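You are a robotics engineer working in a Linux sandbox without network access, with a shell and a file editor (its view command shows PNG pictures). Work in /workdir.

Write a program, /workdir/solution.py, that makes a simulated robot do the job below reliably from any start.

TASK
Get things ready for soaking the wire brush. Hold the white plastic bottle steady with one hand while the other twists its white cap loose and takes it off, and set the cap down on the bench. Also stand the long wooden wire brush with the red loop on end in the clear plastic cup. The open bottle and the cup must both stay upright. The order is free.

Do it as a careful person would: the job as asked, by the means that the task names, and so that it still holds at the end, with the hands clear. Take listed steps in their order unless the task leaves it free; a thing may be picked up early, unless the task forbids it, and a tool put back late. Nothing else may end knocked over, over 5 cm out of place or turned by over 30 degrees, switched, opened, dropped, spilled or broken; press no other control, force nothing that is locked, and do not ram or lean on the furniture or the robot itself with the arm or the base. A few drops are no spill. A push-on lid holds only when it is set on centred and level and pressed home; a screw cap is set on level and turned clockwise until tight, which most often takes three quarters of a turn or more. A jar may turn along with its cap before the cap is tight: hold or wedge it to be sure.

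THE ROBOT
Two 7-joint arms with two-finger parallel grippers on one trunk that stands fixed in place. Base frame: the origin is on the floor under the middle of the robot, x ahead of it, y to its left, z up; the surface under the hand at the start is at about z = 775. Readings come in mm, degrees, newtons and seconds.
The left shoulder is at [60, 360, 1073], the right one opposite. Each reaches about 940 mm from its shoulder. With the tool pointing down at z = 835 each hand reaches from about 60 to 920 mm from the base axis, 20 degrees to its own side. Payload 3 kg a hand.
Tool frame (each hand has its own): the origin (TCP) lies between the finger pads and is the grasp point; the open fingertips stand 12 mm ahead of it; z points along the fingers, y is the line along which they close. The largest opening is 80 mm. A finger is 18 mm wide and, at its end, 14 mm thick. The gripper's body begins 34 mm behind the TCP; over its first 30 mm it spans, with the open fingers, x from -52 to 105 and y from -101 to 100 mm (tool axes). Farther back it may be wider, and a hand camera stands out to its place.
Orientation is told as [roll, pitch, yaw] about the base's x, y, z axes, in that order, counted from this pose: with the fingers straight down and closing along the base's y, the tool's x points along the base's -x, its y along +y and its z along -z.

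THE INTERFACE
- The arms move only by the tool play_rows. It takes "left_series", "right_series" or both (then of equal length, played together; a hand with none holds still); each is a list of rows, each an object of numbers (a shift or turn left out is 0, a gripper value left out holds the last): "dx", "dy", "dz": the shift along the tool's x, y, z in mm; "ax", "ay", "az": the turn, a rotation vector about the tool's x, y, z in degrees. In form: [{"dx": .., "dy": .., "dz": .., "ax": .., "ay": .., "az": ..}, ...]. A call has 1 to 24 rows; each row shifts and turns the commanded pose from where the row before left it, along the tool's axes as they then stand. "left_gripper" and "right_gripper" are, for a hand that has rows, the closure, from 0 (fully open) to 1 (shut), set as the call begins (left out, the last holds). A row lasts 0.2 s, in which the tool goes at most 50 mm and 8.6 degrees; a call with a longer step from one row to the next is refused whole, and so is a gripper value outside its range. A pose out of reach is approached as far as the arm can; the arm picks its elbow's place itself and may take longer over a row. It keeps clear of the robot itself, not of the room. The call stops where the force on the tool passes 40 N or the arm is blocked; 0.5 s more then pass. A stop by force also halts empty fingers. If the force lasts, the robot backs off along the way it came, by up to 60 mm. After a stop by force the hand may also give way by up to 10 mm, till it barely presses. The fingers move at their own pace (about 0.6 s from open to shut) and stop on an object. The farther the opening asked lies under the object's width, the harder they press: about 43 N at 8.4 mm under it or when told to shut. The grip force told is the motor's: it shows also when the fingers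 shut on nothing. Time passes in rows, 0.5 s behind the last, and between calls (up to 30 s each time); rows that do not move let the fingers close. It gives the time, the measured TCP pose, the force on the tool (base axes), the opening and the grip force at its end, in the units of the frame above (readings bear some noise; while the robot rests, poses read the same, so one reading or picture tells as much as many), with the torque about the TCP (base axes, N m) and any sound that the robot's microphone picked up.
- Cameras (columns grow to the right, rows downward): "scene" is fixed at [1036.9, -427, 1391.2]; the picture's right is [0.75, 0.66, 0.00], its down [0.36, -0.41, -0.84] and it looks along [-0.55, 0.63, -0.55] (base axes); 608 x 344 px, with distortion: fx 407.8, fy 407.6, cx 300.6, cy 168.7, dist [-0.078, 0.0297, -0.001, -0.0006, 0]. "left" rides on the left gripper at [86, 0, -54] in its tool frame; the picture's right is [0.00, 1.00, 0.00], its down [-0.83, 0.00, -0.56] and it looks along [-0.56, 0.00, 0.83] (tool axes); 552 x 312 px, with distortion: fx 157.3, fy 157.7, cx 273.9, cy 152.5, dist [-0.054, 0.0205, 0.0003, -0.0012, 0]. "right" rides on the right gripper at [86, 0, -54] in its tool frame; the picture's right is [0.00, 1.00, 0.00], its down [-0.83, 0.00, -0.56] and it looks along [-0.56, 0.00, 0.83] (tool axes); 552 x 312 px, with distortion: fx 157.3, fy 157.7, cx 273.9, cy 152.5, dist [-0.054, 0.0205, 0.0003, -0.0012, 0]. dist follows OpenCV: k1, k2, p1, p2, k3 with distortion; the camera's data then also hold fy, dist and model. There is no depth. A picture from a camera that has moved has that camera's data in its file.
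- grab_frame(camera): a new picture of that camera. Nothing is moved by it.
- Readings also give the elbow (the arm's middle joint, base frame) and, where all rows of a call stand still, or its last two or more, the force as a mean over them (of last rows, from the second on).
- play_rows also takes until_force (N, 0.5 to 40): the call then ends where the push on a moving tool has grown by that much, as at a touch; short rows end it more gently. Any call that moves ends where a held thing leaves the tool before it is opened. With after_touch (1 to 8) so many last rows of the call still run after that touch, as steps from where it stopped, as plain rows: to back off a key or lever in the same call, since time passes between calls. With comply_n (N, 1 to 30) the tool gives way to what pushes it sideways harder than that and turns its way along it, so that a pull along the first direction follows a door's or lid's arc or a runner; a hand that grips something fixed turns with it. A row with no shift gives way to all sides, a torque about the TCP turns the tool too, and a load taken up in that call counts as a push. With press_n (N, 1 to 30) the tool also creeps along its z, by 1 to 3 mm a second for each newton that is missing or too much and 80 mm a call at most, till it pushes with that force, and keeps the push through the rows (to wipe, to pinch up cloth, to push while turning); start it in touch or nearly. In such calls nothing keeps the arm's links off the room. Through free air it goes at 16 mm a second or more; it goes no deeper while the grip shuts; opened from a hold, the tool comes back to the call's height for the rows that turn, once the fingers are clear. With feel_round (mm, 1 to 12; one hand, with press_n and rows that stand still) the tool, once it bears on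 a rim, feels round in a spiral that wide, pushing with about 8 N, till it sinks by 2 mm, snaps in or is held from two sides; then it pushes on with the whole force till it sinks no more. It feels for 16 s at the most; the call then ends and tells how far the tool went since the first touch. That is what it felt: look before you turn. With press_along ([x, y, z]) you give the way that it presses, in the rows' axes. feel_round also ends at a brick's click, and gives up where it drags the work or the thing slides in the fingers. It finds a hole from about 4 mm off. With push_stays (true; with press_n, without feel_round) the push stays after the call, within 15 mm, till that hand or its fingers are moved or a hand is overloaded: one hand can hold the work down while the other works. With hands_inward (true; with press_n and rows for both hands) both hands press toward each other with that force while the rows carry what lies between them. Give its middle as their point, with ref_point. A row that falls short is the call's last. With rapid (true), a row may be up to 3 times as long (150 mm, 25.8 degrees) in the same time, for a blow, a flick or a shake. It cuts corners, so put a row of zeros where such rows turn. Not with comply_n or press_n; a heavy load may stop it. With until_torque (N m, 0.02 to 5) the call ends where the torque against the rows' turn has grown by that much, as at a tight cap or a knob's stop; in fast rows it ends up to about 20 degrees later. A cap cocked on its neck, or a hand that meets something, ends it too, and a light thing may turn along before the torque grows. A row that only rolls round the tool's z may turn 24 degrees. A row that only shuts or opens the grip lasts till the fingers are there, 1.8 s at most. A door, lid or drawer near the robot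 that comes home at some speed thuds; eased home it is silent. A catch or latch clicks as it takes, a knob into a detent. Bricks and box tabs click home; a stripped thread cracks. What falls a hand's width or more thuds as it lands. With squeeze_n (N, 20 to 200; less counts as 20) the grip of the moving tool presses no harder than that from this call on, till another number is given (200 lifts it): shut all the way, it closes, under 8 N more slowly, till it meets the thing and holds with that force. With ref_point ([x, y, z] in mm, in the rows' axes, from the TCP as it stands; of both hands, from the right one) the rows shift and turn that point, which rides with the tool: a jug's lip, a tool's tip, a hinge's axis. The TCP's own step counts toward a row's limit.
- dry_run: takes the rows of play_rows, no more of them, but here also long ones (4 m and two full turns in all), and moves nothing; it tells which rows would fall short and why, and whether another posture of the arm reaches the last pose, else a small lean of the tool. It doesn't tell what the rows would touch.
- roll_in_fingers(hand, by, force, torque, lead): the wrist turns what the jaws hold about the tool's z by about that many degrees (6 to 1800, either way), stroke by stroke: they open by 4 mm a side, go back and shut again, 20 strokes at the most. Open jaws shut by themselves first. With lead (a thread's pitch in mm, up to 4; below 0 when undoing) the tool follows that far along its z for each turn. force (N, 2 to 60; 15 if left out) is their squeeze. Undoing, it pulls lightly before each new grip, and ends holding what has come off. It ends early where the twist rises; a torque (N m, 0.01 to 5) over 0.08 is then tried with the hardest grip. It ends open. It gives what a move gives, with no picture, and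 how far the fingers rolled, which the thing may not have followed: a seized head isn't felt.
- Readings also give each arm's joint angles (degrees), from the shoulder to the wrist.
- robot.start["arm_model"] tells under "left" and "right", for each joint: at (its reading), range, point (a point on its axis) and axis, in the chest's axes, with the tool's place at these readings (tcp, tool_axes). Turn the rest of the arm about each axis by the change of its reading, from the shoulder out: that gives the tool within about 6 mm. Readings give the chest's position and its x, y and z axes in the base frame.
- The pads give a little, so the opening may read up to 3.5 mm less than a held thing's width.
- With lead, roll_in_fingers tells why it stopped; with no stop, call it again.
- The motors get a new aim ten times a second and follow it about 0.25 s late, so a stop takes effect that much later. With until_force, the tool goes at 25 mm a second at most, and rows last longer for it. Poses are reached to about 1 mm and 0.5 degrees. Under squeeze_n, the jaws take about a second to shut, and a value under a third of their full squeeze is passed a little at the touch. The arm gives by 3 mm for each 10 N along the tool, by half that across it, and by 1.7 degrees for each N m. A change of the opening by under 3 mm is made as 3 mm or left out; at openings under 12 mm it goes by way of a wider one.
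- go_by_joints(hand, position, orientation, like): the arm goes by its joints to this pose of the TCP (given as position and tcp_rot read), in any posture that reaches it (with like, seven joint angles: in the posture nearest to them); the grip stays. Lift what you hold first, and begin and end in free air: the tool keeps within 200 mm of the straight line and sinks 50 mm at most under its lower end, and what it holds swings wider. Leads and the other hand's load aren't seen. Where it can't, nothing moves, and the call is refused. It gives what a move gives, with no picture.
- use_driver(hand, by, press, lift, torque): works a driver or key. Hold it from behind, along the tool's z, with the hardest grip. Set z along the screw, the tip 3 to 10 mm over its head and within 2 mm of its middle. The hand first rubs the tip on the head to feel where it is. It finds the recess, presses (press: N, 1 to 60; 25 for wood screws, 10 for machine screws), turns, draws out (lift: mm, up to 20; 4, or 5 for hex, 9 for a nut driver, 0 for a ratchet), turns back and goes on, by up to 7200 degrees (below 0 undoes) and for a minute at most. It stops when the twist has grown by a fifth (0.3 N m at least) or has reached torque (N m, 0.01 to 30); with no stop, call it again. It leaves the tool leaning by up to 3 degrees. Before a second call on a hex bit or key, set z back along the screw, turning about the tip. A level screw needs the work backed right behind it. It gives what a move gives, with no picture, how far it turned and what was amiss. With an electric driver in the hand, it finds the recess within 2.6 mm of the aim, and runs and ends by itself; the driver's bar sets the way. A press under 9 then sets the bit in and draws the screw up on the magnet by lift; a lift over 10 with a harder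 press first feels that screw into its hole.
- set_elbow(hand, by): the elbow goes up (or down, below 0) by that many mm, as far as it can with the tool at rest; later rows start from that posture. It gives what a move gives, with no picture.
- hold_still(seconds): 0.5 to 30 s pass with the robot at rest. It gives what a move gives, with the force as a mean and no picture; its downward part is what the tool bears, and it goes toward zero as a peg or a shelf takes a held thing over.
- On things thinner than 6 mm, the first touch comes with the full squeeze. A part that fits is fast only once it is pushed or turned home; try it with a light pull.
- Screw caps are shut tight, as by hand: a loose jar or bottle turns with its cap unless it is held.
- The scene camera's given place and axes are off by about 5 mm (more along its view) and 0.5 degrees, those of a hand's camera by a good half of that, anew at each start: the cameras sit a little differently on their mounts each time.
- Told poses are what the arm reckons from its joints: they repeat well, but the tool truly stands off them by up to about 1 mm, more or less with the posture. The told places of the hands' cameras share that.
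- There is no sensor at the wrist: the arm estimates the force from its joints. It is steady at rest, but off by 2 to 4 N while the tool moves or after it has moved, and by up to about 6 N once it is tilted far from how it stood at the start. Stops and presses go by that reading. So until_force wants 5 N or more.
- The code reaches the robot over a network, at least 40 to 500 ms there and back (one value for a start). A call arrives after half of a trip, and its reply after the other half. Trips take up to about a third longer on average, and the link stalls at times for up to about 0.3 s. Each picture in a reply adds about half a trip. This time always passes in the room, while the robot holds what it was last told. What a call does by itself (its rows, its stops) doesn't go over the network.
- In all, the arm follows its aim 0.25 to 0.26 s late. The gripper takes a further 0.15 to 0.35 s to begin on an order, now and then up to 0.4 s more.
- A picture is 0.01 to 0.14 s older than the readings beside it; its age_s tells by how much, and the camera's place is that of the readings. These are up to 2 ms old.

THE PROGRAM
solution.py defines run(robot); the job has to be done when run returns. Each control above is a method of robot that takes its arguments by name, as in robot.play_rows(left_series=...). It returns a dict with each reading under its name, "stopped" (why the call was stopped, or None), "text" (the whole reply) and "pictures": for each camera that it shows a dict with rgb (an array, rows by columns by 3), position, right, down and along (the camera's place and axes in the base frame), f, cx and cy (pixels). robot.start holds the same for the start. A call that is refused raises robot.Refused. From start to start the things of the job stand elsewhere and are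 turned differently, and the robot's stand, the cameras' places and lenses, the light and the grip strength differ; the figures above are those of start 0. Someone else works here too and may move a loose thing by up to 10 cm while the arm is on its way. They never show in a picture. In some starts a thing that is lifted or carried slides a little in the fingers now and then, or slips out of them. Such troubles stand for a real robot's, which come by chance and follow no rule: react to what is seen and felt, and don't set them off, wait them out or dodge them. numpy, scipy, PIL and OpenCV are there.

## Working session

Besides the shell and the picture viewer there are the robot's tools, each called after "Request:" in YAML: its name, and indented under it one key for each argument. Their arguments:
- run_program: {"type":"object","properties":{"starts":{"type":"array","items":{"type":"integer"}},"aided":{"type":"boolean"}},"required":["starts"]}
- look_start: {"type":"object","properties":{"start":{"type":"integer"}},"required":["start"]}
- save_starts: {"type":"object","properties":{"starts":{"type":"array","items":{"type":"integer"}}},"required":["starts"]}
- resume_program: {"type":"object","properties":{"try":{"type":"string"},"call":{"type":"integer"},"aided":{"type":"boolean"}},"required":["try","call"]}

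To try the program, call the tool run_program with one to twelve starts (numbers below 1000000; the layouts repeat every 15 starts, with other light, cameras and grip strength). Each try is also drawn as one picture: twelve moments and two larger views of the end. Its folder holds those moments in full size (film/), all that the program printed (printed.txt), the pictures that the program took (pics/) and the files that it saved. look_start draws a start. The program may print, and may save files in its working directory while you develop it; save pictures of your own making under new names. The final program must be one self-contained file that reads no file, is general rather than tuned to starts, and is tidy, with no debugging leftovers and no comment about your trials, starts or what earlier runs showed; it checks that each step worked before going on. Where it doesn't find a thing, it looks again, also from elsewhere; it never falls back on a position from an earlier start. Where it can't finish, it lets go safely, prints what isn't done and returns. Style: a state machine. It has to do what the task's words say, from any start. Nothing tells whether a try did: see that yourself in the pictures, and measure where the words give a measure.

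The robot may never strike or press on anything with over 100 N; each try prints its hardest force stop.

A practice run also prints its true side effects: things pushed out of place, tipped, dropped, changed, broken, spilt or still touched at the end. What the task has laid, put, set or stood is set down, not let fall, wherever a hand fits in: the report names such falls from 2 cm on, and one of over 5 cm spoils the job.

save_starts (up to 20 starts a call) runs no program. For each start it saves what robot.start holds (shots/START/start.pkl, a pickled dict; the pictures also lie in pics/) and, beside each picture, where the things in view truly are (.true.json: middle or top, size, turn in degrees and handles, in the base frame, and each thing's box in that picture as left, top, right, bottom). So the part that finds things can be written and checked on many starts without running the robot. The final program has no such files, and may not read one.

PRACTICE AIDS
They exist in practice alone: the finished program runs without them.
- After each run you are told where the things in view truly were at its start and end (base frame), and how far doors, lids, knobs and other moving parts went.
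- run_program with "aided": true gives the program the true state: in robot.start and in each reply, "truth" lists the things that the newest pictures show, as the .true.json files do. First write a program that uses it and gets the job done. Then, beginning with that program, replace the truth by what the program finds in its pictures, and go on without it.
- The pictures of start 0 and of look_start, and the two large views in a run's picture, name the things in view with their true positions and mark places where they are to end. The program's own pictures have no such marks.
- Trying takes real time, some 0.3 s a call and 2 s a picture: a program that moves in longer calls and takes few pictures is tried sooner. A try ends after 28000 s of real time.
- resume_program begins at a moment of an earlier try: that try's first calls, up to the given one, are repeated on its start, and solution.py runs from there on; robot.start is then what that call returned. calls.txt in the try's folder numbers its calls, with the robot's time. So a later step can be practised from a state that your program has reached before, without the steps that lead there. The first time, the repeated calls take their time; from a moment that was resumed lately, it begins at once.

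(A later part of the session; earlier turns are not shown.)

```bash
cd /workdir && cat src/40_brush.py src/50_room.py src/60_arm.py
```

```text
# ---------------------------------------------------------------- finding the brush

# The brush's own frame: x runs from its middle to the bristle end, z is up as it lies.
BRUSH_TIP = np.array([104.0, -5.0, 7.0])
KNOT = np.array([-24.6, 12.1, 15.0])
LABEL = np.array([4.0, 3.4, 13.0])
LOOP = CubicSpline(np.arange(11), [
    (-30.7, 8.8, 15.8), (-45.9, 2.8, 15.8), (-62, 1.5, 15.3), (-74.8, 1.3, 14.2), (-83.3, 1.3, 13.8),
    (-90.2, -2.6, 11.8), (-91, -11.2, 7.5), (-80, -16.6, 4.5), (-64.1, -15.4, 7.3), (-49, -7.9, 14),
    (-29.8, 6.3, 14.9)])
BRUSH_SHAPE = np.vstack([box_points((-104, -6, 1), (104, 8, 13), 16), box_points((45, -21, 1), (95, -6, 13), 25),
                         LOOP(np.arange(11)), KNOT + ring(6, 3, 4)])


def brush_marks():
    """For each colour cue, points on the brush that show it (weight over 0) or don't."""
    t = np.linspace(0, 10, 41)
    cord, beside = LOOP(t), np.cross(LOOP(t, 1), UP)
    beside *= 6 / np.linalg.norm(beside, axis=1, keepdims=True)
    red = np.vstack([cord, KNOT + ring(3.5, 0, 8)])
    bare = np.vstack([cord + beside, cord - beside, KNOT + ring(10, 0, 12)])
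    bare = bare[cKDTree(red[:, :2]).query(bare[:, :2])[0] > 5.5]
    yellow = LABEL + [(x, y, 0) for x in (-7, -3.5, 0, 3.5, 7) for y in (-3.5, 0, 3.5)]
    border = LABEL + np.array([(x, y, 0) for x in (-7, 0, 7) for y in (-8, 8)]
                              + [(x, y, 0) for x in (-12, 12) for y in (-3.5, 0, 3.5)])

    def weighted(inside, outside, share):
        return np.vstack([inside, outside]), share * np.r_[np.full(len(inside), 1 / len(inside)),
                                                           np.full(len(outside), -0.7 / len(outside))]

    return {"red": weighted(red, bare, 0.65), "yellow": weighted(yellow, border, 0.35)}


BRUSH_MARKS = brush_marks()


def fit_brush(views, guess, pivot, scatter):
    """The brush pose near a guess that best shows its red loop and yellow label, and its score.

    scatter is how far it may be off, as shifts along and turns about its axes through pivot.
    """
    random = np.random.default_rng(0)
    scatter = np.array(scatter, float)
    mean, shape = np.zeros(6), np.eye(6)
    for softness in (3, 3, 2, 2, 1.5, 1, 0.5, 0.5, 0, 0, 0, 0):
        tries = mean + np.vstack([np.zeros(6), random.normal(size=(900, 6))]) @ shape.T
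        R = guess.R @ Rotation.from_rotvec(tries[:, 3:] * scatter[3:], degrees=True).as_matrix()
        p = place(guess, pivot + tries[:, :3] * scatter[:3]) - R @ pivot
        found = seen = 0
        for view, (cue, (points, weights)) in itertools.product(views, BRUSH_MARKS.items()):
            uv = view.project(points @ R.transpose(0, 2, 1) + p[:, None])
            detail = view.detail(place(guess, KNOT))
            picture = blur(getattr(view, cue) * view.open, max(softness * detail, 0.4))
            found = found + detail ** 2 * sample(picture, uv) @ weights
            seen = seen + detail ** 2 * (0.1 + sample(view.open, uv[0])) @ np.maximum(weights, 0)
        scores = found / seen
        order = np.argsort(0.004 * scores.max() * (tries ** 2).sum(1) - scores)[:50]
        mean = tries[order].mean(0)
        shape = np.linalg.cholesky(0.7 * np.cov(tries[order].T) + 0.3 * shape @ shape.T)
    return Pose(p[order[0]], R[order[0]]), scores[order[0]]


def find_brush(views, room):
    """The best pose of the brush lying on the bench, and its score."""
    step, pivot = 3.0, np.array([-40.0, 0, 13])
    cells = square_grid(BENCH_MIDDLE + pivot[2] * UP, BENCH_SPAN + 60, step)
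    size = int(round(np.sqrt(len(cells))))
    plans = {cue: blur(mean_cue(views, cue, cells).reshape(size, size), 0.7) for cue in BRUSH_MARKS}
    yaws = np.arange(0, 360, 6)
    scores = np.zeros((len(yaws), size, size), np.float32)
    for (i, yaw), (cue, (points, weights)) in itertools.product(enumerate(yaws), BRUSH_MARKS.items()):
        pattern = np.zeros((45, 45), np.float32)
        spots = np.round((points - pivot) @ turn("z", yaw).T / step).astype(int) + 22
        np.add.at(pattern, (spots[:, 0], spots[:, 1]), weights)
        scores[i] += cv2.filter2D(plans[cue], -1, pattern, borderType=cv2.BORDER_CONSTANT)
    best_yaw = yaws[scores.argmax(0).ravel()]
    lying_low = np.all([room.top(cells + along * heading(best_yaw)) < BENCH + 50 for along in (-40, 40, 110)], 0)
    fits = []
    for i in peaks(cells, scores.max(0).ravel() * lying_low, 3, 30):
        R = turn("z", best_yaw[i])
        fits.append(fit_brush(views, Pose(cells[i] - R @ pivot, R), pivot, (4, 4, 0, 0, 0, 5)))
    return max(fits, key=lambda fit: fit[1])


def loop_shows_over(views, cup):
    """Whether there is a place in the air over the cup's rim that several views show red."""
    points = np.vstack([square_grid(at_height(cup, z), 78, 3) for z in range(894, 966, 3)])
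    red, seen = np.array([view.read("red", points) for view in views]).transpose(1, 0, 2)
    agreeing = ((red > 0.4) * seen).sum(0)
    return bool((agreeing >= np.maximum(0.4 * seen.sum(0), 3)).sum() > 8)

# ---------------------------------------------------------------- what stands in the way

class Block(namedtuple("Block", "pose half rounding top")):
    """An upright solid on the bench: a rectangle of these half sides with rounded corners."""

    def corners(self):
        way = heading(np.arange(7.5, 360, 15))
        rim = place(self.pose, np.sign(way) * (np.r_[self.half, 0] - self.rounding) + self.rounding * way)
        return np.vstack([rim * [1, 1, 0] + z * UP for z in (BENCH, self.top)])

    def gap(self, points):
        """How far these points are from it in the plan."""
        out = np.abs((points - self.pose.p) @ self.pose.R)[..., :2] - self.half + self.rounding
        return np.maximum(np.linalg.norm(np.maximum(out, 0), axis=-1) - self.rounding, 0)


def cylinder(foot, radius, top):
    return Block(Pose(at_height(foot, 0), np.eye(3)), np.array([radius, radius]), radius, top)


class Room:
    """A map of what stands on the bench, apart from the things of the job."""

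    CELL = 5.0
    CORNER = np.array([150.0, -650.0, BENCH])
    SHAPE = (200, 260, 50)
    SPOOL_TOP, CANISTER_TOP, LID_TOP = 841.0, 827.0, 917.0
    # blocks round the middle of the dryer's lid (x from, x to, half width, top): its looks, and what to keep out of
    DRYER_LOOKS = ((-115, 119, 108, 917), (-119, 138, 119, 835), (110, 160, 119, 821), (140, 174, 119, 802),
                   (110, 160, 44, 890))
    DRYER_BULK = ((-129, 130, 126, 917), (110, 183, 127, 841), (110, 164, 48, 895))

    def __init__(self, views):
        self.views = views
        index = np.stack(np.meshgrid(*map(np.arange, self.SHAPE[:2]), [0], indexing="ij"), -1)[:, :, 0]
        self.cells = self.CORNER + self.CELL * index
        wood = ndimage.binary_opening(mean_cue(views, "wood", self.cells) > 0.5, np.ones((8, 8)))
        self.bench = convex_mask(self.SHAPE[:2], np.argwhere(wood)[:, ::-1])
        self.blocks = self._dryer() + self._spools()
        self.height = self._heights(self.blocks)
        self.open_bench = (self.bench & (self.height == BENCH)).astype(np.float32)
        self.field = self.free = None

    def finish(self, things):
        """Add the small clutter; things are the blocks that the job's own things take up."""
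        self.blocks += self._canisters(things)
        clutter = self._carve(self.blocks + things)
        self.height = np.maximum(self._heights(self.blocks), clutter)
        levels = BENCH + self.CELL * np.arange(self.SHAPE[2], dtype=np.float32)
        solid = clutter[..., None] > levels + 0.5
        self.field = ndimage.distance_transform_edt(~solid).astype(np.float32) * self.CELL - self.CELL / 2
        for block in self.blocks:
            gap = block.gap(self.cells).astype(np.float32)[..., None]
            self.field = np.minimum(self.field, np.hypot(gap, np.maximum(levels - block.top, 0)))
        for view in self.views:
            view.bare = np.maximum(view.wood, ndimage.binary_dilation(view.covered_by(things), iterations=2))
        bare = ndimage.binary_closing(mean_cue(self.views, "bare", self.cells) > 0.4, np.ones((3, 3)))
        self.free = ndimage.distance_transform_edt(bare & self.bench & (self.height == BENCH)) * self.CELL

    def free_feet(self, centre=BENCH_MIDDLE, span=BENCH_SPAN, beside=None):
        """Places round a centre, on the bench and outside the dryer and the spools, where a thing may stand."""
        feet = square_grid(at_height(centre, BENCH), span, 8)
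        feet = feet[self._look_up(self.open_bench, feet) > 0.5]
        return feet if beside is None else feet[np.linalg.norm(feet - beside, axis=1) > 52]

    def top(self, points):
        return self._look_up(self.height, points)

    def bare_round(self, points):
        """How far the bench is bare round these points."""
        return self._look_up(self.free, points)

    def clearance(self, points):
        return self._look_up(self.field, points)

    def _look_up(self, table, points):
        index = np.moveaxis((points - self.CORNER) / self.CELL, -1, 0)[:table.ndim]
        return ndimage.map_coordinates(table, index, order=1, mode="nearest")

    def _heights(self, blocks):
        height = np.full(self.SHAPE[:2], BENCH)
        for block in blocks:
            height = np.maximum(height, (block.gap(self.cells) == 0) * block.top)
        return height

    def _level(self, z):
        return self.cells + (z - BENCH) * UP

    def _in_all(self, cue, z, wanted=True):
        """Cells of a level where no view speaks against the cue, or against its absence."""
        values, seen = np.array([view.read(cue, self._level(z)) for view in self.views]).transpose(1, 0, 2, 3)
        return (((values > 0.5) == wanted) | (seen == 0)).all(0) & (seen.sum(0) > 0)

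    @staticmethod
    def _blocks_at(sizes, rounding, x, y, yaw):
        R = turn("z", yaw)
        return [Block(Pose(R[:, 0] * (low + high) / 2 + [x, y, 0], R), np.array([(high - low) / 2, half]),
                      rounding, top) for low, high, half, top in sizes]

    def _dryer(self):
        """The dryer is found by its big dark lid, and then fitted by its outline against the wood."""
        lid = (self._in_all("wood", self.LID_TOP, wanted=False) & self.bench).astype(np.float32)
        offsets = np.moveaxis(np.mgrid[-42:43, -42:43], 0, -1) * self.CELL
        fits = []
        for yaw in np.arange(-44, 45, 2):
            reach = np.abs(offsets @ turn("z", yaw)[:2, :2]).max(-1)
            inside, outside = reach < 116, (reach > 116) & (reach < 140)
            scores = cv2.filter2D(lid, -1, inside / inside.sum() - 0.5 * outside / outside.sum())
            fits.append((scores.max(), yaw, scores.argmax()))
        score, yaw, cell = max(fits)
        if score < 0.5:
            return []
        warm = [ramp(view.warmth, 0.2, 0.8) for view in self.views]
        edges = [(blur(cue, 4) - cue) * cv2.erode(view.open, np.ones((11, 11))) for view, cue in zip(self.views, warm)]

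        def fit(where):
            blocks = self._blocks_at(self.DRYER_LOOKS, 14, *where)
            return sum(edge[view.covered_by(blocks)].sum() for view, edge in zip(self.views, edges))

        best = np.r_[self.cells.reshape(-1, 3)[cell, :2], yaw]
        for step, way in itertools.product((4, 2, 1), np.diag([1, 1, 0.4])):
            best = max((best + k * step * way for k in range(-3, 4)), key=fit)
        return self._blocks_at(self.DRYER_BULK, 3, *best)

    def _discs(self, inner, outer, radius, apart):
        """Places of the discs of this radius where one cue lies inside another."""
        reach = np.hypot(*np.mgrid[-12:13, -12:13]) * self.CELL
        disc, rim = reach < radius - 4, (reach > radius + 6) & (reach < radius + 18)
        inside, outside = (cv2.filter2D(cue, -1, k / k.sum()) for cue, k in ((inner, disc), (outer, rim)))
        scores = np.where(self.bench & (inside > 0.6) & (outside > 0.6), inside + outside, -np.inf)
        points = self.cells.reshape(-1, 3)
        return points[peaks(points, scores.ravel(), 16, apart)]

    def _spools(self):
        hub, card = (mean_cue(self.views, cue, self._level(self.SPOOL_TOP)) for cue in ("dark", "wood"))
        return [cylinder(foot, 101, self.SPOOL_TOP) for foot in self._discs(hub, card, 27, 175)]

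    def _canisters(self, things):
        white = self._in_all("white", self.CANISTER_TOP).astype(np.float32)
        fits = [refine_round(self.views, CANISTER_LID, foot) for foot in self._discs(white, 1 - white, 22, 42)
                if all(block.gap(foot) > 12 for block in self.blocks + things)]
        return [cylinder(foot, 23, self.CANISTER_TOP) for foot, score in fits if score > CANISTER_LID.enough]

    def _carve(self, blocks):
        """Heights of whatever hides the wood from every camera and is none of these blocks."""
        unknown = [view.open * ~ndimage.binary_dilation(view.covered_by(blocks), iterations=3) for view in self.views]
        height = np.full(self.SHAPE[:2], BENCH)
        standing = ndimage.binary_erosion(self.bench, iterations=3)
        for z in np.arange(BENCH + 4, 855, 8):
            witnesses = sum(sample(mask, view.project(self._level(z))) for view, mask in zip(self.views, unknown))
            standing &= self._in_all("wood", z, wanted=False) & (witnesses > 1.5)
            height[standing] = z + 4
        return ndimage.grey_dilation(ndimage.grey_opening(height, 2), 3)


class Scene:
    """The room and where the things of the job are; a thing that is nowhere on the bench is None.

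    bottle_home is where the bottle stood before the robot moved it.
    """

    def __init__(self, room, bottle=None, cup=None, brush=None, cap=None, brush_in_cup=False, bottle_home=None):
        self.room, self.bottle, self.cup, self.brush, self.cap = room, bottle, cup, brush, cap
        self.brush_in_cup, self.bottle_home = brush_in_cup, bottle_home

    def changed(self, **places):
        return Scene(**{**vars(self), **places})

    def differs_from(self, other):
        """Whether a thing that both scenes hold is clearly elsewhere."""
        mine, theirs = ([scene.bottle, scene.cup, scene.brush and scene.brush.p] for scene in (self, other))
        return any(a is not None and b is not None and distance(a, b) > 15 for a, b in zip(mine, theirs))

    def _posts(self):
        """Upright cylinders: name, foot, radius, bottom, top."""
        posts = [("bottle", self.bottle, *size) for size in ((38, BENCH, 885), (28, 885, 905), (18, 905, 937))]
        posts += [("cup", self.cup, *size) for size in ((34, BENCH, 820), (40, 820, 886))]
        posts += [("cup", self.cup, 75, 886, 990)] * self.brush_in_cup + [("cap", self.cap, 18, BENCH, 792)]
        return [post for post in posts if post[1] is not None]

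    def blocks(self):
        brush = [] if self.brush is None else [Block(shifted(self.brush, -5 * self.brush.R[:, 1]),
                                                     np.array([105, 17]), 8, BENCH + 21)]
        return brush + [cylinder(foot, radius, top) for _, foot, radius, _, top in self._posts()]

    def clearance(self, points, skip=()):
        """How far these points are from everything but the bench top and the things named in skip."""
        gaps = [self.room.clearance(points), np.hypot(points[..., 0], points[..., 1]) - TRUNK_RADIUS]
        for name, foot, radius, bottom, top in self._posts():
            if name not in skip:
                out = np.linalg.norm((points - foot)[..., :2], axis=-1) - radius
                gaps.append(np.hypot(np.maximum(out, 0), points[..., 2] - np.clip(points[..., 2], bottom, top)))
        if self.brush is not None and "brush" not in skip:
            local = (points - self.brush.p) @ self.brush.R
            gaps.append(np.linalg.norm(np.maximum(np.abs(local - [0, 0, 10]) - [104, 20, 11], 0), axis=-1))
        return np.minimum.reduce(gaps)

# ---------------------------------------------------------------- the arms' shape and reach

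HAND_CAMERA = np.array([86.0, 0.0, -54.0])


def as_spheres(points):
    return np.c_[points, np.zeros(len(points))]


def hand_body():
    """Spheres (x, y, z, radius) that cover the hand without its fingers, in its tool frame."""
    boxes = [((-21, -101, -40), (21, 101, -34)), ((-31, -101, -100), (31, 101, -55)),
             ((-52, -17, -80), (-31, 17, -42)), ((76, -13, -80), (106, 13, -48))]
    lumps = [(0, 0, -135, 50), (0, 0, -175, 48), (0, -66, -122, 33), (0, 66, -122, 33), (55, 0, -82, 12)]
    return np.vstack([as_spheres(box_points(low, high, 22)) for low, high in boxes] + [lumps])


HAND_BODY = hand_body()


def hand_fingers(gap):
    finger = np.vstack([box_points((-9, gap / 2, -6), (9, gap / 2 + 14, 12), 20),
                        box_points((-10, gap / 2 + 8, -34), (10, gap / 2 + 26, -15), 20)])
    return as_spheres(np.vstack([finger, finger * [1, -1, 1]]))


class Arm:
    """Kinematics of one arm, for many postures at once."""

    WRIST_BACK, WRIST_OFFSET, FULL_STRETCH = 207.0, 88.0, 712.0
    # distances from the wrist toward the elbow, and toward the side on which the forearm bulges
    FOREARM = ((340, 0), (270, 0), (205, 12), (140, 55), (70, 78), (0, 85), (0, 35), (0, -15))
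    RADII = np.array([85, 70, 72, 66, 64, 50, 48, 53, 52, 54, 52, 52, 52])

    def __init__(self, start, side):
        model = start["arm_model"][side]
        chest = Pose(np.array(start["chest position"], float), np.array(start["chest axes"], float).T)
        self.side = side
        self.zero = np.array(model["at"])
        self.low, self.high = np.array(model["range"]).T
        self.points = place(chest, model["point"])
        self.axes = np.array(model["axis"]) @ chest.R.T
        self.axes /= np.linalg.norm(self.axes, axis=1, keepdims=True)
        self.tool = compose(chest, Pose(model["tcp"], Rotation.from_matrix(model["tool_axes"]).as_matrix().T))
        self.seeds = np.array([(swing, 20, twist, 110, roll, 60, spin) for swing, twist in ((20, 0), (80, -50))
                               for roll in (-110, 0, 110) for spin in (-150, -45, 60)], float)

    def forward(self, q):
        """Tool poses, and a point on each joint's axis and that axis."""
        R, shift = np.tile(np.eye(3), (len(q), 1, 1)), np.zeros((len(q), 3))
        points, axes = np.empty((2, len(q), 7, 3))
        for j in range(7):
            points[:, j], axes[:, j] = R @ self.points[j] + shift, R @ self.axes[j]
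            R = R @ turn(self.axes[j], q[:, j] - self.zero[j])
            shift = points[:, j] - R @ self.points[j]
        return Pose(R @ self.tool.p + shift, R @ self.tool.R), points, axes

    def solve(self, goal, q, steps):
        """Postures near q that reach the goals, kept off the joints' ends, and whether they do."""
        for left in range(steps, -1, -1):
            tool, points, axes = self.forward(q)
            miss = np.hstack([(goal.p - tool.p) / 300,
                              Rotation.from_matrix(goal.R @ tool.R.transpose(0, 2, 1)).as_rotvec()])
            if left == 0:
                return q, np.linalg.norm(miss, axis=1) < 0.008
            Jt = np.concatenate([np.cross(axes, tool.p[:, None] - points) / 300, axes], 2)
            J = Jt.transpose(0, 2, 1)
            ease = (np.maximum(self.low + 35 - q, 0) - np.maximum(q - self.high + 35, 0)) * 0.005 * (left > 3)
            change = ease + (Jt @ np.linalg.solve(J @ Jt + 1e-3 * np.eye(6),
                                                  miss[..., None] - J @ ease[..., None]))[..., 0]
            change *= np.minimum(1, 0.35 / (np.abs(change).max(1, keepdims=True) + 1e-9))
            q = np.clip(q + np.degrees(change), self.low, self.high)

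    def leeway(self, q):
        return np.minimum(q - self.low, self.high - q).min(-1)

    def links(self, q):
        """Middles of the spheres (RADII) that cover the arm from the elbow to the wrist."""
        tool, points, axes = self.forward(q)
        elbow, wrist = points[:, 3], points[:, 4]
        inward, bulge = SIDE[self.side] * axes[:, 4], -SIDE[self.side] * axes[:, 5]
        fore = [wrist + back * inward + out * bulge for back, out in self.FOREARM]
        near, far = (tool.p - (self.WRIST_BACK + back) * tool.R[:, :, 2] for back in (0, 42))
        return np.stack([elbow, points[:, 2], *fore, (wrist + near) / 2 - 5 * bulge, near, far], 1)

    def spheres(self, q, gap):
        """Spheres (x, y, z, radius) that cover the arm and its hand in one posture."""
        q, shape = np.atleast_2d(q), np.vstack([HAND_BODY, hand_fingers(gap)])
        tool = self.forward(q)[0]
        hand = np.c_[shape[:, :3] @ tool.R[0].T + tool.p[0], shape[:, 3]]
        return np.vstack([np.c_[self.links(q)[0], self.RADII], hand])

    def slack(self, pose):
        """How much of the arm's length is to spare at a tool pose."""
        x, y, z = ((self.points[0] - pose.p) @ pose.R).T
        return self.FULL_STRETCH - np.hypot(np.hypot(x, y) - self.WRIST_OFFSET, z + self.WRIST_BACK)

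    def gate(self, pose, height):
        """The pose at a height over this one, drawn in toward the robot until it is well in reach."""
        gate = Pose(at_height(pose.p, max(height, pose.p[2])), pose.R)
        for _ in range(30):
            if self.slack(gate) > 45:
                break
            gate = shifted(gate, [-15, 0, 0])
        return gate
```

```bash
cd /workdir && cat src/65_plan.py
```

```text
# ---------------------------------------------------------------- planning

HIGH, HIGH_WITH_BRUSH = 1100.0, 1180.0  # heights from which a hand may swing round freely
OVER_ALL_THINGS, LIFT = 950.0, 185.0  # LIFT takes a thing from the bench to that height
HOLD_HEIGHT, HOLD_TILT, HOLD_SHORT = 868.0, 20.0, 8.0
CAP_GRIP_HEIGHT, CAP_BELOW_TCP, CAP_LIFT = 934.0, 14.0, 35.0
STROKE = 70.0
CAP_OPENING, BRUSH_OPENING, PASS_OPENING = 48.0, 42.0, 56.0
BRUSH_LEAN = 14.0
# places along the brush where the fingers close square
BUTT, LOOP_GRIP, BARE_STICK, HEAD = -103.0, -68.5, (14, 3, -8, 30), (60, 72, 84)

# lead holds the poses by which the hand gets to the first of the others; without any it swings there
Route = namedtuple("Route", "arm opening poses postures merit lead", defaults=[()])


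def between(a, b, share):
    swing = Rotation.from_matrix(a.R.T @ b.R).as_rotvec()
    return Pose(a.p + share * (b.p - a.p), a.R @ Rotation.from_rotvec(share * swing).as_matrix())


def stacked(poses):
    return Pose(np.array([pose.p for pose in poses]), np.array([pose.R for pose in poses]))


def sphere_gaps(middles, radii, others):
    """For each row of spheres, the least gap to the other spheres."""
    gaps = np.full(middles.shape[:-1], np.inf)
    for radius in np.unique(others[:, 3]):
        tree = cKDTree(others[others[:, 3] == radius, :3])
        gaps = np.minimum(gaps, tree.query(middles, distance_upper_bound=radius + 130)[0] - radius)
    return (gaps - radii).min(-1)


def room_round(scene, middles, radii, skip, other, lowest=BENCH + 8):
    """For each row of spheres, the least gap to the things and to the other arm; -1 if they get too low."""
    gaps = (scene.clearance(middles, skip) - radii).min(-1)
    if other is not None:
        gaps = np.minimum(gaps, sphere_gaps(middles, radii, other))
    return np.where((middles[..., 2] - radii).min(-1) > lowest, gaps, -1)


def room_for_hand(scene, tools, gap, skip=(), other=None):
    bulk, tips = (part[:, :3] @ tools.R.transpose(0, 2, 1) + tools.p[:, None]
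                  for part in (HAND_BODY, hand_fingers(gap)))
    return np.minimum(room_round(scene, bulk, HAND_BODY[:, 3], skip, other),
                      room_round(scene, tips, 0, {*skip, "brush"}, other, lowest=0))


def find_routes(scene, arms, paths, gap, skip=(), least=5.0, height=HIGH, posture=None, other=None, limit=240):
    """Yield routes along these (merit, poses) paths that are free and in reach, the better ones first.

    A route begins at a gate at the given height, or else from a given posture. The fingers may
    touch the bench and the brush, and the hand the things named in skip; other holds the spheres
    of the other arm.
    """
    def follow(arm, chosen):
        ways = [poses if posture is not None else [arm.gate(poses[0], height), *poses] for _, poses in chosen]
        seeds = arm.seeds if posture is None else np.atleast_2d(posture)
        q, good, steps = np.tile(seeds, (len(ways), 1)), np.arange(len(ways) * len(seeds)), 40
        room, leeway, postures = np.full(len(q), 30.0), np.full(len(q), 30.0), []
        for leg, share in [(0, 0)] + list(itertools.product(range(len(ways[0]) - 1), (0.25, 0.5, 0.75, 1))):
            tools = stacked([between(way[leg], way[leg + 1], share) for way in ways])
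            which = good // len(seeds)
            q[good], reached = arm.solve(Pose(tools.p[which], tools.R[which]), q[good], steps)
            room[good] = np.minimum.reduce([room[good], room_for_hand(scene, tools, gap, skip, other)[which],
                                            room_round(scene, arm.links(q[good]), arm.RADII, skip, other)])
            leeway[good] = np.minimum(leeway[good], arm.leeway(q[good]))
            good, steps = good[reached & (room[good] > least) & (leeway[good] > 5)], 8
            if not len(good):
                return []
            if share in (0, 1):
                postures.append(q.copy())
        elbow = arm.links(q[good])[:, 0, 2]
        merits = room[good] + 0.6 * leeway[good] + np.minimum(elbow - 1250, 0) / 15
        best = {i // len(seeds): (i, merit) for merit, i in sorted(zip(merits, good))}
        return [Route(arm, gap, ways[k], [at[i] for at in postures], merit + chosen[k][0])
                for k, (i, merit) in best.items()]

    if not paths:
        return
    room = room_for_hand(scene, stacked([poses[-1] for _, poses in paths]), gap, skip, other)
    order = np.argsort([-merit - min(gap, 30) for (merit, _), gap in zip(paths, room)])
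    queues = [[paths[i] for i in order if room[i] > least and all(arm.slack(pose) > 8 for pose in paths[i][1])][:limit]
              for arm in arms]
    for first in range(0, limit, 24):
        routes = [route for arm, queue in zip(arms, queues) if queue[first:]
                  for route in follow(arm, queue[first:first + 24])]
        yield from sorted(routes, key=lambda route: -route.merit)[:6]


def pointing_down(yaw):
    return turn("z", yaw) @ DOWN


def yaw_of(pose):
    """The heading of a tool whose fingers close level."""
    return np.degrees(np.arctan2(-pose.R[0, 1], pose.R[1, 1]))


def watch_routes(scene, arm, start, posture, target, shapes):
    """Routes to poses from which the camera sees a target while the other arm takes these shapes in turn."""
    paths = []
    for spot, height, yaw in itertools.product(square_grid(target, 320, 80), (1090, 1200), range(-90, 91, 45)):
        pose = Pose(at_height(spot, height), pointing_down(yaw))
        camera = place(pose, HAND_CAMERA)
        back, aside, below = (target - camera) @ pose.R * [-1, 1, 1]
        if 0.1 * below < back < 0.85 * below and abs(aside) < below and arm.slack(pose) > 20:
            paths.append((-0.15 * np.linalg.norm(target - camera) - 0.1 * abs(yaw), [start, pose], camera))
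    sight = np.linspace([camera for _, _, camera in paths], target, 14, axis=1)[:, :-2]
    first, later = (np.minimum(sphere_gaps(sight, 0, np.vstack(part)), 70) for part in (shapes[:2], shapes[1:]))
    first = np.minimum(first, 60 + scene.clearance(sight).min(1))
    paths = [(merit + (a + b) / 2, poses) for (merit, poses, _), a, b in zip(paths, first, later) if a > 10]
    return find_routes(scene, [arm], paths, 80, least=25, posture=posture, other=np.vstack(shapes))


# ---------------------------------------------------------------- planning for the bottle

def hold_path(bottle, yaw):
    """Poses that bring the fingers round the bottle's body from the side, the camera underneath."""
    ahead = heading(yaw)
    hold = Pose(at_height(bottle, HOLD_HEIGHT) - HOLD_SHORT * ahead, turn("z", yaw) @ turn("y", HOLD_TILT - 90) @ DOWN)
    return [shifted(hold, up * UP - back * ahead) for up, back in ((55, 80), (0, 30), (0, 0))]


def twist_path(bottle, yaw):
    """Poses over the cap and at the beginning and end of a stroke round it."""
    cap = at_height(bottle, CAP_GRIP_HEIGHT)
    begin, end = (Pose(cap, pointing_down(yaw + way * STROKE / 2)) for way in (-1, 1))
    return [raised(begin, 45), begin, end]


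def cap_routes(scene, arm, start, posture):
    """Routes that carry the cap from a pose in the air to a bare spot, off the bottle's way home and the brush."""
    scene = scene.changed(cap=None)
    spots = square_grid(BENCH_MIDDLE, BENCH_SPAN, 20)
    bare = np.minimum(scene.room.bare_round(spots), scene.clearance(spots + 10 * UP))
    for foot in () if scene.bottle is None else np.linspace(scene.bottle, scene.bottle_home, 8):
        bare = np.minimum(bare, np.linalg.norm(spots - foot, axis=1) - 40)
    merits = 0.4 * np.minimum(bare, 60) - 0.1 * np.linalg.norm(spots - at_height(start.p, BENCH), axis=1)
    if scene.brush is not None:
        merits += 0.25 * np.minimum(cKDTree(place(scene.brush, BRUSH_SHAPE)).query(spots)[0], 200)
    paths = []
    for i, swing in itertools.product(np.flatnonzero(bare > 34), range(-140, 141, 35)):
        down = Pose(spots[i] + CAP_BELOW_TCP * UP, turn("z", swing) @ start.R)
        paths.append((merits[i] - 0.03 * abs(swing), [start, Pose(at_height(down.p, start.p[2]), down.R), down]))
    return find_routes(scene, [arm], paths, CAP_OPENING, least=12, posture=posture, limit=720)


def cap_taking_routes(scene, arms):
    """Routes that take the cap up from the bench."""
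    takes = [Pose(scene.cap + (CAP_BELOW_TCP + 1) * UP, pointing_down(yaw)) for yaw in range(-180, 180, 15)]
    return find_routes(scene, arms, [(0, [raised(take, LIFT), take]) for take in takes], PASS_OPENING, {"cap"}, 8)


def twist_routes(scene, arms, hold):
    """Routes on which the other hand twists the cap."""
    paths = [(0, twist_path(scene.bottle, yaw_of(hold.poses[-1]) + flip)) for flip in (0, 180)]
    return find_routes(scene, [arm for arm in arms if arm is not hold.arm], paths, CAP_OPENING, {"bottle"}, least=0,
                       other=np.vstack([hold.arm.spheres(posture, 76) for posture in hold.postures[1:]]))


def hold_routes(scene, arms, least):
    """Routes for holding the bottle that leave the other hand room to twist its cap."""
    paths = [(0, hold_path(scene.bottle, yaw)) for yaw in range(-110, 111, 5)]
    holds = itertools.islice(find_routes(scene, arms, paths, 80, {"bottle"}, least), 8)
    return (hold for hold in holds if any(twist_routes(scene, arms, hold)))


def exit_routes(scene, arm, start, posture, other):
    """Routes that bring a hand up into free air past the other arm."""
    gates = [Pose(at_height(spot, HIGH), start.R) for spot in square_grid(start.p, 240, 60)]
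    paths = [(-0.03 * distance(gate.p, start.p), [start, gate]) for gate in gates]
    return find_routes(scene, [arm], paths, 80, least=0, posture=posture, other=other)


def bottle_routes(scene, arms, to):
    """Routes that take the bottle by its top and carry it just over the bench."""
    line = np.linspace(scene.bottle, to, 12) + 12 * UP
    gaps = scene.clearance(line, {"bottle"})
    if scene.room.bare_round(line[-1:])[0] < 44 or gaps[-1] < 44 or gaps.min() < min(gaps[0] - 1, 44):
        return iter(())
    paths = []
    for yaw in range(-180, 180, 20):
        take, put = (Pose(at_height(foot, CAP_GRIP_HEIGHT - 1), pointing_down(yaw)) for foot in (scene.bottle, to))
        paths.append((-0.03 * abs(yaw), [raised(take, 70), take, put, raised(put, 70)]))
    return find_routes(scene, arms, paths, CAP_OPENING, {"bottle"}, least=8)


def room_making_routes(scene, arms, routes_in):
    """Yield routes that carry the bottle to where routes_in(scene, arms, least) finds a way on, the nearest first."""
    for radius, count, least in ((33, 12, 18), (33, 24, 14), (65, 14, 18), (100, 18, 18), (145, 24, 16), (200, 24, 14)):
        found = []
        for foot in scene.bottle_home + ring(radius, 0, count):
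            for route in itertools.islice(bottle_routes(scene, arms, foot), 1):
                for next_route in itertools.islice(routes_in(scene.changed(bottle=foot), arms, least), 1):
                    found.append(route._replace(merit=next_route.merit))
        yield from sorted(found, key=lambda route: -route.merit)


def homing_routes(scene, arms):
    """Yield routes that carry the bottle back to where it stood, or else near it."""
    for foot in scene.bottle_home + np.vstack([np.zeros(3), ring(15, 0, 8), ring(30, 0, 12)]):
        yield from bottle_routes(scene, arms, foot)


# ---------------------------------------------------------------- planning for the brush

def stick_point(along):
    """The middle of what the fingers close on at a place along the brush."""
    return np.array([along, np.interp(along, (-100, -85, -64, -30, 35, 50), (0.5, -4.5, -4.5, 3, 3, -7)), 8.0])


def by_loop_end(grip):
    """Whether the fingers are at the loop end of the brush; grip is the brush's pose in the tool frame."""
    return inverse(grip).p[0] < -45


def grasp_at(along, tilt, flip=0, skew=0, roll=0):
    """The tool pose, in the brush's frame, that takes it across its stick.

    The fingers lean toward the bristles by tilt; without flip the camera is on that side.
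    """
    return Pose(stick_point(along), turn("z", skew) @ turn("x", roll) @ turn("y", -tilt) @ pointing_down(180 + flip))


def fingers_reach(R, opening, way):
    """How far the fingertips stand out from the TCP in a direction."""
    x, y, z = way @ R
    return 9 * abs(x) + (opening / 2 + 14) * abs(y) + max(12 * z, -8 * z)


def over_bench(pose, opening, gap):
    """A pose in the lying brush's frame, raised or lowered until the fingertips keep this gap from the bench."""
    return Pose(at_height(pose.p, gap + fingers_reach(pose.R, opening, -UP)), pose.R)


def grasp_table(alongs, skews, tilts, best_tilt=0, rolls=(0,)):
    """For each place along the lying brush and each skew, grasps in its frame with their merits."""
    return {(along, skew): [(-0.8 * abs(skew) - 0.1 * abs(along - alongs[0]) - 0.2 * abs(tilt - best_tilt) - abs(roll),
                             over_bench(grasp_at(along, tilt, flip, skew, roll), BRUSH_OPENING, 1.2))
                            for tilt, flip, roll in itertools.product(tilts, (0, 180), rolls)]
            for along, skew in itertools.product(alongs, skews)}


STANDING_GRASPS = grasp_table((LOOP_GRIP,), (0, -4, 4, -8, 8), range(-8, 27, 2), best_tilt=18)
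PASSING_GRASPS = grasp_table(BARE_STICK + HEAD, (0, -6, 6, -12, 12), range(-40, 41, 4))
DRAGGING_GRASPS = grasp_table((14, -8, 30, *HEAD, LOOP_GRIP, BUTT), (0, -8, 8), range(-42, 43, 6), rolls=(0, -7, 7))


def turned_about(pose, pivot, degrees):
    return Pose(pivot + turn("z", degrees) @ (pose.p - pivot), turn("z", degrees) @ pose.R)


def room_round_brush(scene, brush):
    return scene.clearance(place(brush, BRUSH_SHAPE), {"brush"}).min()


def grasp_routes(scene, arms, table, least):
    """Routes that bring the fingers round the lying brush, which has room to turn square between them."""
    brush, paths = scene.brush, []
    enough = min(room_round_brush(scene, brush) - 2, 8)
    for (along, skew), grasps in table.items():
        if room_round_brush(scene, turned_about(brush, place(brush, stick_point(along)), skew)) > enough:
            placed = ((merit, compose(brush, grasp)) for merit, grasp in grasps)
            paths += [(merit, [raised(grasp, LIFT), grasp]) for merit, grasp in placed]
    return find_routes(scene, arms, paths, BRUSH_OPENING, (), least)


def carry_routes(scene, arm, grip, paths, least, start=None, posture=None):
    """Yield routes that bring the held brush to these paths.

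    From a given start it is carried just over the things, turned either way round; else it is swung there high up.
    """
    scene, ways = scene.changed(brush=None), []
    if start is None:
        yield from find_routes(scene, [arm], paths, BRUSH_OPENING, (), least, HIGH_WITH_BRUSH, limit=480)
        return
    shape = np.vstack([HAND_BODY[:, :3], place(grip, BRUSH_SHAPE)])
    for merit, poses in paths:
        nearer = (yaw_of(poses[0]) - yaw_of(start) + 180) % 360 - 180
        for swing in [swing for swing in (nearer, nearer - np.copysign(360, nearer)) if abs(swing) < 300]:
            lead, unturned = [start], turned_about(poses[0], poses[0].p, -swing)
            for share in (1 / 3, 2 / 3):
                p, R = between(start, unturned, share)
                height = OVER_ALL_THINGS - (shape @ R[2]).min()
                lead.append(arm.gate(Pose(at_height(p, height), turn("z", share * swing) @ R), height))
            ways.append((merit - 0.03 * abs(swing), lead + poses))
    for route in find_routes(scene, [arm], ways, BRUSH_OPENING, (), least, posture=posture, limit=480):
        yield route._replace(lead=route.poses[1:4], poses=[route.poses[3], *route.poses[3:]],
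                             postures=[route.postures[3], *route.postures[3:]])


def stand_path(cup, grip, yaw, lean_to):
    """Poses that lower the brush, held as grip tells, into the cup, leaning, and then draw the hand back."""
    along = grip.R[:, 0]
    across = np.cross([0, 1, 0], along) / np.linalg.norm(np.cross([0, 1, 0], along))
    upright = np.c_[-UP, heading(yaw), heading(yaw - 90)] @ np.c_[along, across, np.cross(along, across)].T
    R = turn(heading(yaw + lean_to + 90), BRUSH_LEAN) @ upright
    tip = at_height(cup, BENCH + 5) - 7 * heading(yaw + lean_to)
    inside = Pose(tip - R @ place(grip, BRUSH_TIP), R)
    return [raised(inside, 170), raised(inside, 130), inside, shifted(inside, -60 * R[:, 2])]


def stand_routes(scene, arm, grip, *start):
    paths = [(-0.15 * min(abs(lean_to), 180 - abs(lean_to)), stand_path(scene.cup, grip, yaw, lean_to))
             for yaw in range(-180, 180, 12) for lean_to in range(-135, 181, 45) if by_loop_end(grip)]
    return carry_routes(scene, arm, grip, paths, 12, *start)


def lay_routes(scene, arm, grip, *start):
    """Routes that lay the carried brush on a bare part of the bench, as flat as the hand allows."""
    spots = square_grid(BENCH_MIDDLE, 300, 30)
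    paths = []
    for spot, yaw in itertools.product(spots[scene.room.bare_round(spots) > 30], range(-180, 180, 30)):
        flat = Pose(spot, turn("z", yaw))
        room = min(room_round_brush(scene, flat), scene.room.bare_round(place(flat, BRUSH_SHAPE)).min())
        for slope in (0, 8, 16) * int(room > 20):
            R = flat.R @ turn("y", slope)
            down = compose(Pose(place(flat, BRUSH_TIP) - R @ BRUSH_TIP, R), inverse(grip))
            paths.append((0.3 * min(room, 70) - 2 * slope, [raised(down, LIFT), down]))
    return carry_routes(scene, arm, grip, paths, 10, *start)


def pass_plans(scene, giver, taker, grip, *start):
    """Yield routes on which one hand offers the brush over the bench and the other takes it by the loop end."""
    side, offers = SIDE[giver.side], []
    for x, rise, swing, slope in itertools.product((540, 620), (10, 60, 110), (60, 90, 120), (0, 20, 40)):
        R = turn("z", side * swing) @ turn("y", slope)
        offer = compose(Pose(np.array([x, 0, OVER_ALL_THINGS + rise - R[2] @ BRUSH_TIP]), R), inverse(grip))
        back = shifted(offer, -70 * offer.R[:, 2])
        offers.append((-0.2 * rise, [offer, back, shifted(back, [0, side * 120, 0])]))
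    air = scene.changed(brush=None)
    for offer in itertools.islice(carry_routes(air, giver, grip, offers, 25, *start), 12):
        brush = compose(offer.poses[-3], grip)
        other = np.vstack([giver.spheres(q, BRUSH_OPENING) for q in offer.postures[-3:]])
        grasps = [compose(brush, grasp_at(LOOP_GRIP - 5, tilt)) for tilt in (70, 90, 110)]
        paths = [(-3 * i, [shifted(grasp, -back * grasp.R[:, 2]) for back in (200, 80, 0)])
                 for i, grasp in enumerate(grasps)]
        for take in find_routes(air, [taker], paths, PASS_OPENING, (), 15, HIGH_WITH_BRUSH, other=other):
            held = compose(inverse(take.poses[-1]), brush)
            if any(stand_routes(scene, taker, held, *(start and (take.poses[-1], take.postures[-1])))):
                yield offer, take


def take_routes(scene, arms, least):
    """Yield routes that take the lying brush: first by the loop end, else farther along to pass it on."""
    for table in (STANDING_GRASPS, PASSING_GRASPS):
        for route in itertools.islice(grasp_routes(scene, arms, table, least), 6):
            grip, start = compose(inverse(route.poses[-1]), scene.brush), (route.poses[1], route.postures[1])
            taker = next(arm for arm in arms if arm is not route.arm)
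            if any(stand_routes(scene, route.arm, grip, *start) if by_loop_end(grip)
                   else pass_plans(scene, route.arm, taker, grip, *start)):
                yield route._replace(merit=route.merit + 10 * by_loop_end(grip))


def slides_freely(scene, end):
    """Whether the lying brush gets to this pose without meeting anything, and lies on bare bench there."""
    room = [room_round_brush(scene, between(scene.brush, end, share)) for share in np.linspace(0, 1, 5)]
    return min(room) > min(room[0] - 2, 8) and scene.room.bare_round(place(end, [[-40, 0, 0], [40, 0, 0]])).min() > 5


def push_table():
    """Ways to push the brush sideways, in its frame: merit, opening, outcome and (merit, poses) for the hand.

    Spread fingers round its middle steer it. Shut fingers at one end swing it about the other.
    """
    table, lying = [], Pose(np.zeros(3), np.eye(3))
    for along, edge, opening in ((25, 10, 48), (2, -4, 48), (-84, 7, 0), (-84, -19, 0), (-60, 7, 0), (-60, -18, 0),
                                 (78, 4, 0), (78, -22, 0)):
        spot, push, touches = np.array([along, edge, 0.0]), np.array([0.0, -np.sign(edge), 0.0]), []
        for yaw, tilt, roll in itertools.product((90, -90) if opening else range(0, 360, 30), range(-30, 31, 10),
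                                                 (0,) if opening else (0, -14, 14)):
            R = turn("z", yaw) @ turn("y", -tilt) @ turn("x", roll) @ DOWN
            touch = over_bench(Pose(spot - fingers_reach(R, opening, push) * push, R), opening, 3.0)
            touches.append((-0.2 * (abs(tilt) + abs(roll)), shifted(touch, -7 * push), touch))
        rates = (0, -0.25, 0.25, -0.5, 0.5) if opening else (np.degrees(-np.sign(edge * along) / (abs(along) + 68)),)
        for way, rate in itertools.product((30, 50, 70, 95), rates):
            outcome = shifted(turned_about(lying, spot, way * rate), way * push)
            table.append((-way * (0.1 + 0.2 * abs(rate)), opening, outcome, touches))
    return table


PUSHES = push_table()


def push_routes(scene, arms, least, routes_in):
    """Yield routes on which the fingertips push the brush to where routes_in(scene, arms, least) finds a way on."""
    brush, found = scene.brush, []
    for merit, opening, outcome, touches in PUSHES:
        pushed = compose(brush, outcome)
        if not slides_freely(scene, pushed):
            continue
        paths = [(worth, [compose(brush, raised(begin, LIFT)), compose(brush, begin), compose(pushed, touch)])
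                 for worth, begin, touch in touches]
        for route in itertools.islice(find_routes(scene, arms, paths, opening, (), 0.7 * least), 1):
            for take in itertools.islice(routes_in(scene.changed(brush=pushed), arms, least + 3), 1):
                found.append(route._replace(merit=merit + route.merit + take.merit))
    yield from sorted(found, key=lambda route: -route.merit)


def pinch_routes(scene, arms, least):
    return grasp_routes(scene, arms, DRAGGING_GRASPS, least)


def drag_routes(scene, arms, least):
    """Yield routes that pinch the brush anywhere and slide it to where it can be taken, the shortest first."""
    brush, pinches = scene.brush, list(itertools.islice(pinch_routes(scene, arms, least), 12))
    moves = itertools.product(square_grid(0, 120, 30), range(-60, 61, 15)) if pinches else ()
    for shift, swing in sorted(moves, key=lambda move: np.hypot(np.linalg.norm(move[0]), 1.5 * move[1])):
        dragged = shifted(turned_about(brush, brush.p, swing), shift)
        if slides_freely(scene, dragged):
            motion = compose(dragged, inverse(brush))
            paths = [(merit, [over, pinch, compose(motion, pinch), compose(motion, over)])
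                     for _, _, (_, over, pinch), _, merit, _ in pinches]
            for route in itertools.islice(find_routes(scene, arms, paths, BRUSH_OPENING, (), least), 1):
                if any(take_routes(scene.changed(brush=dragged), arms, least + 5)):
                    yield route


def brush_routes(scene, arms, least):
    """Routes that take the brush, or that shift it so that it can be taken."""
    return itertools.chain(take_routes(scene, arms, least), push_routes(scene, arms, least, take_routes),
                           drag_routes(scene, arms, least))
```

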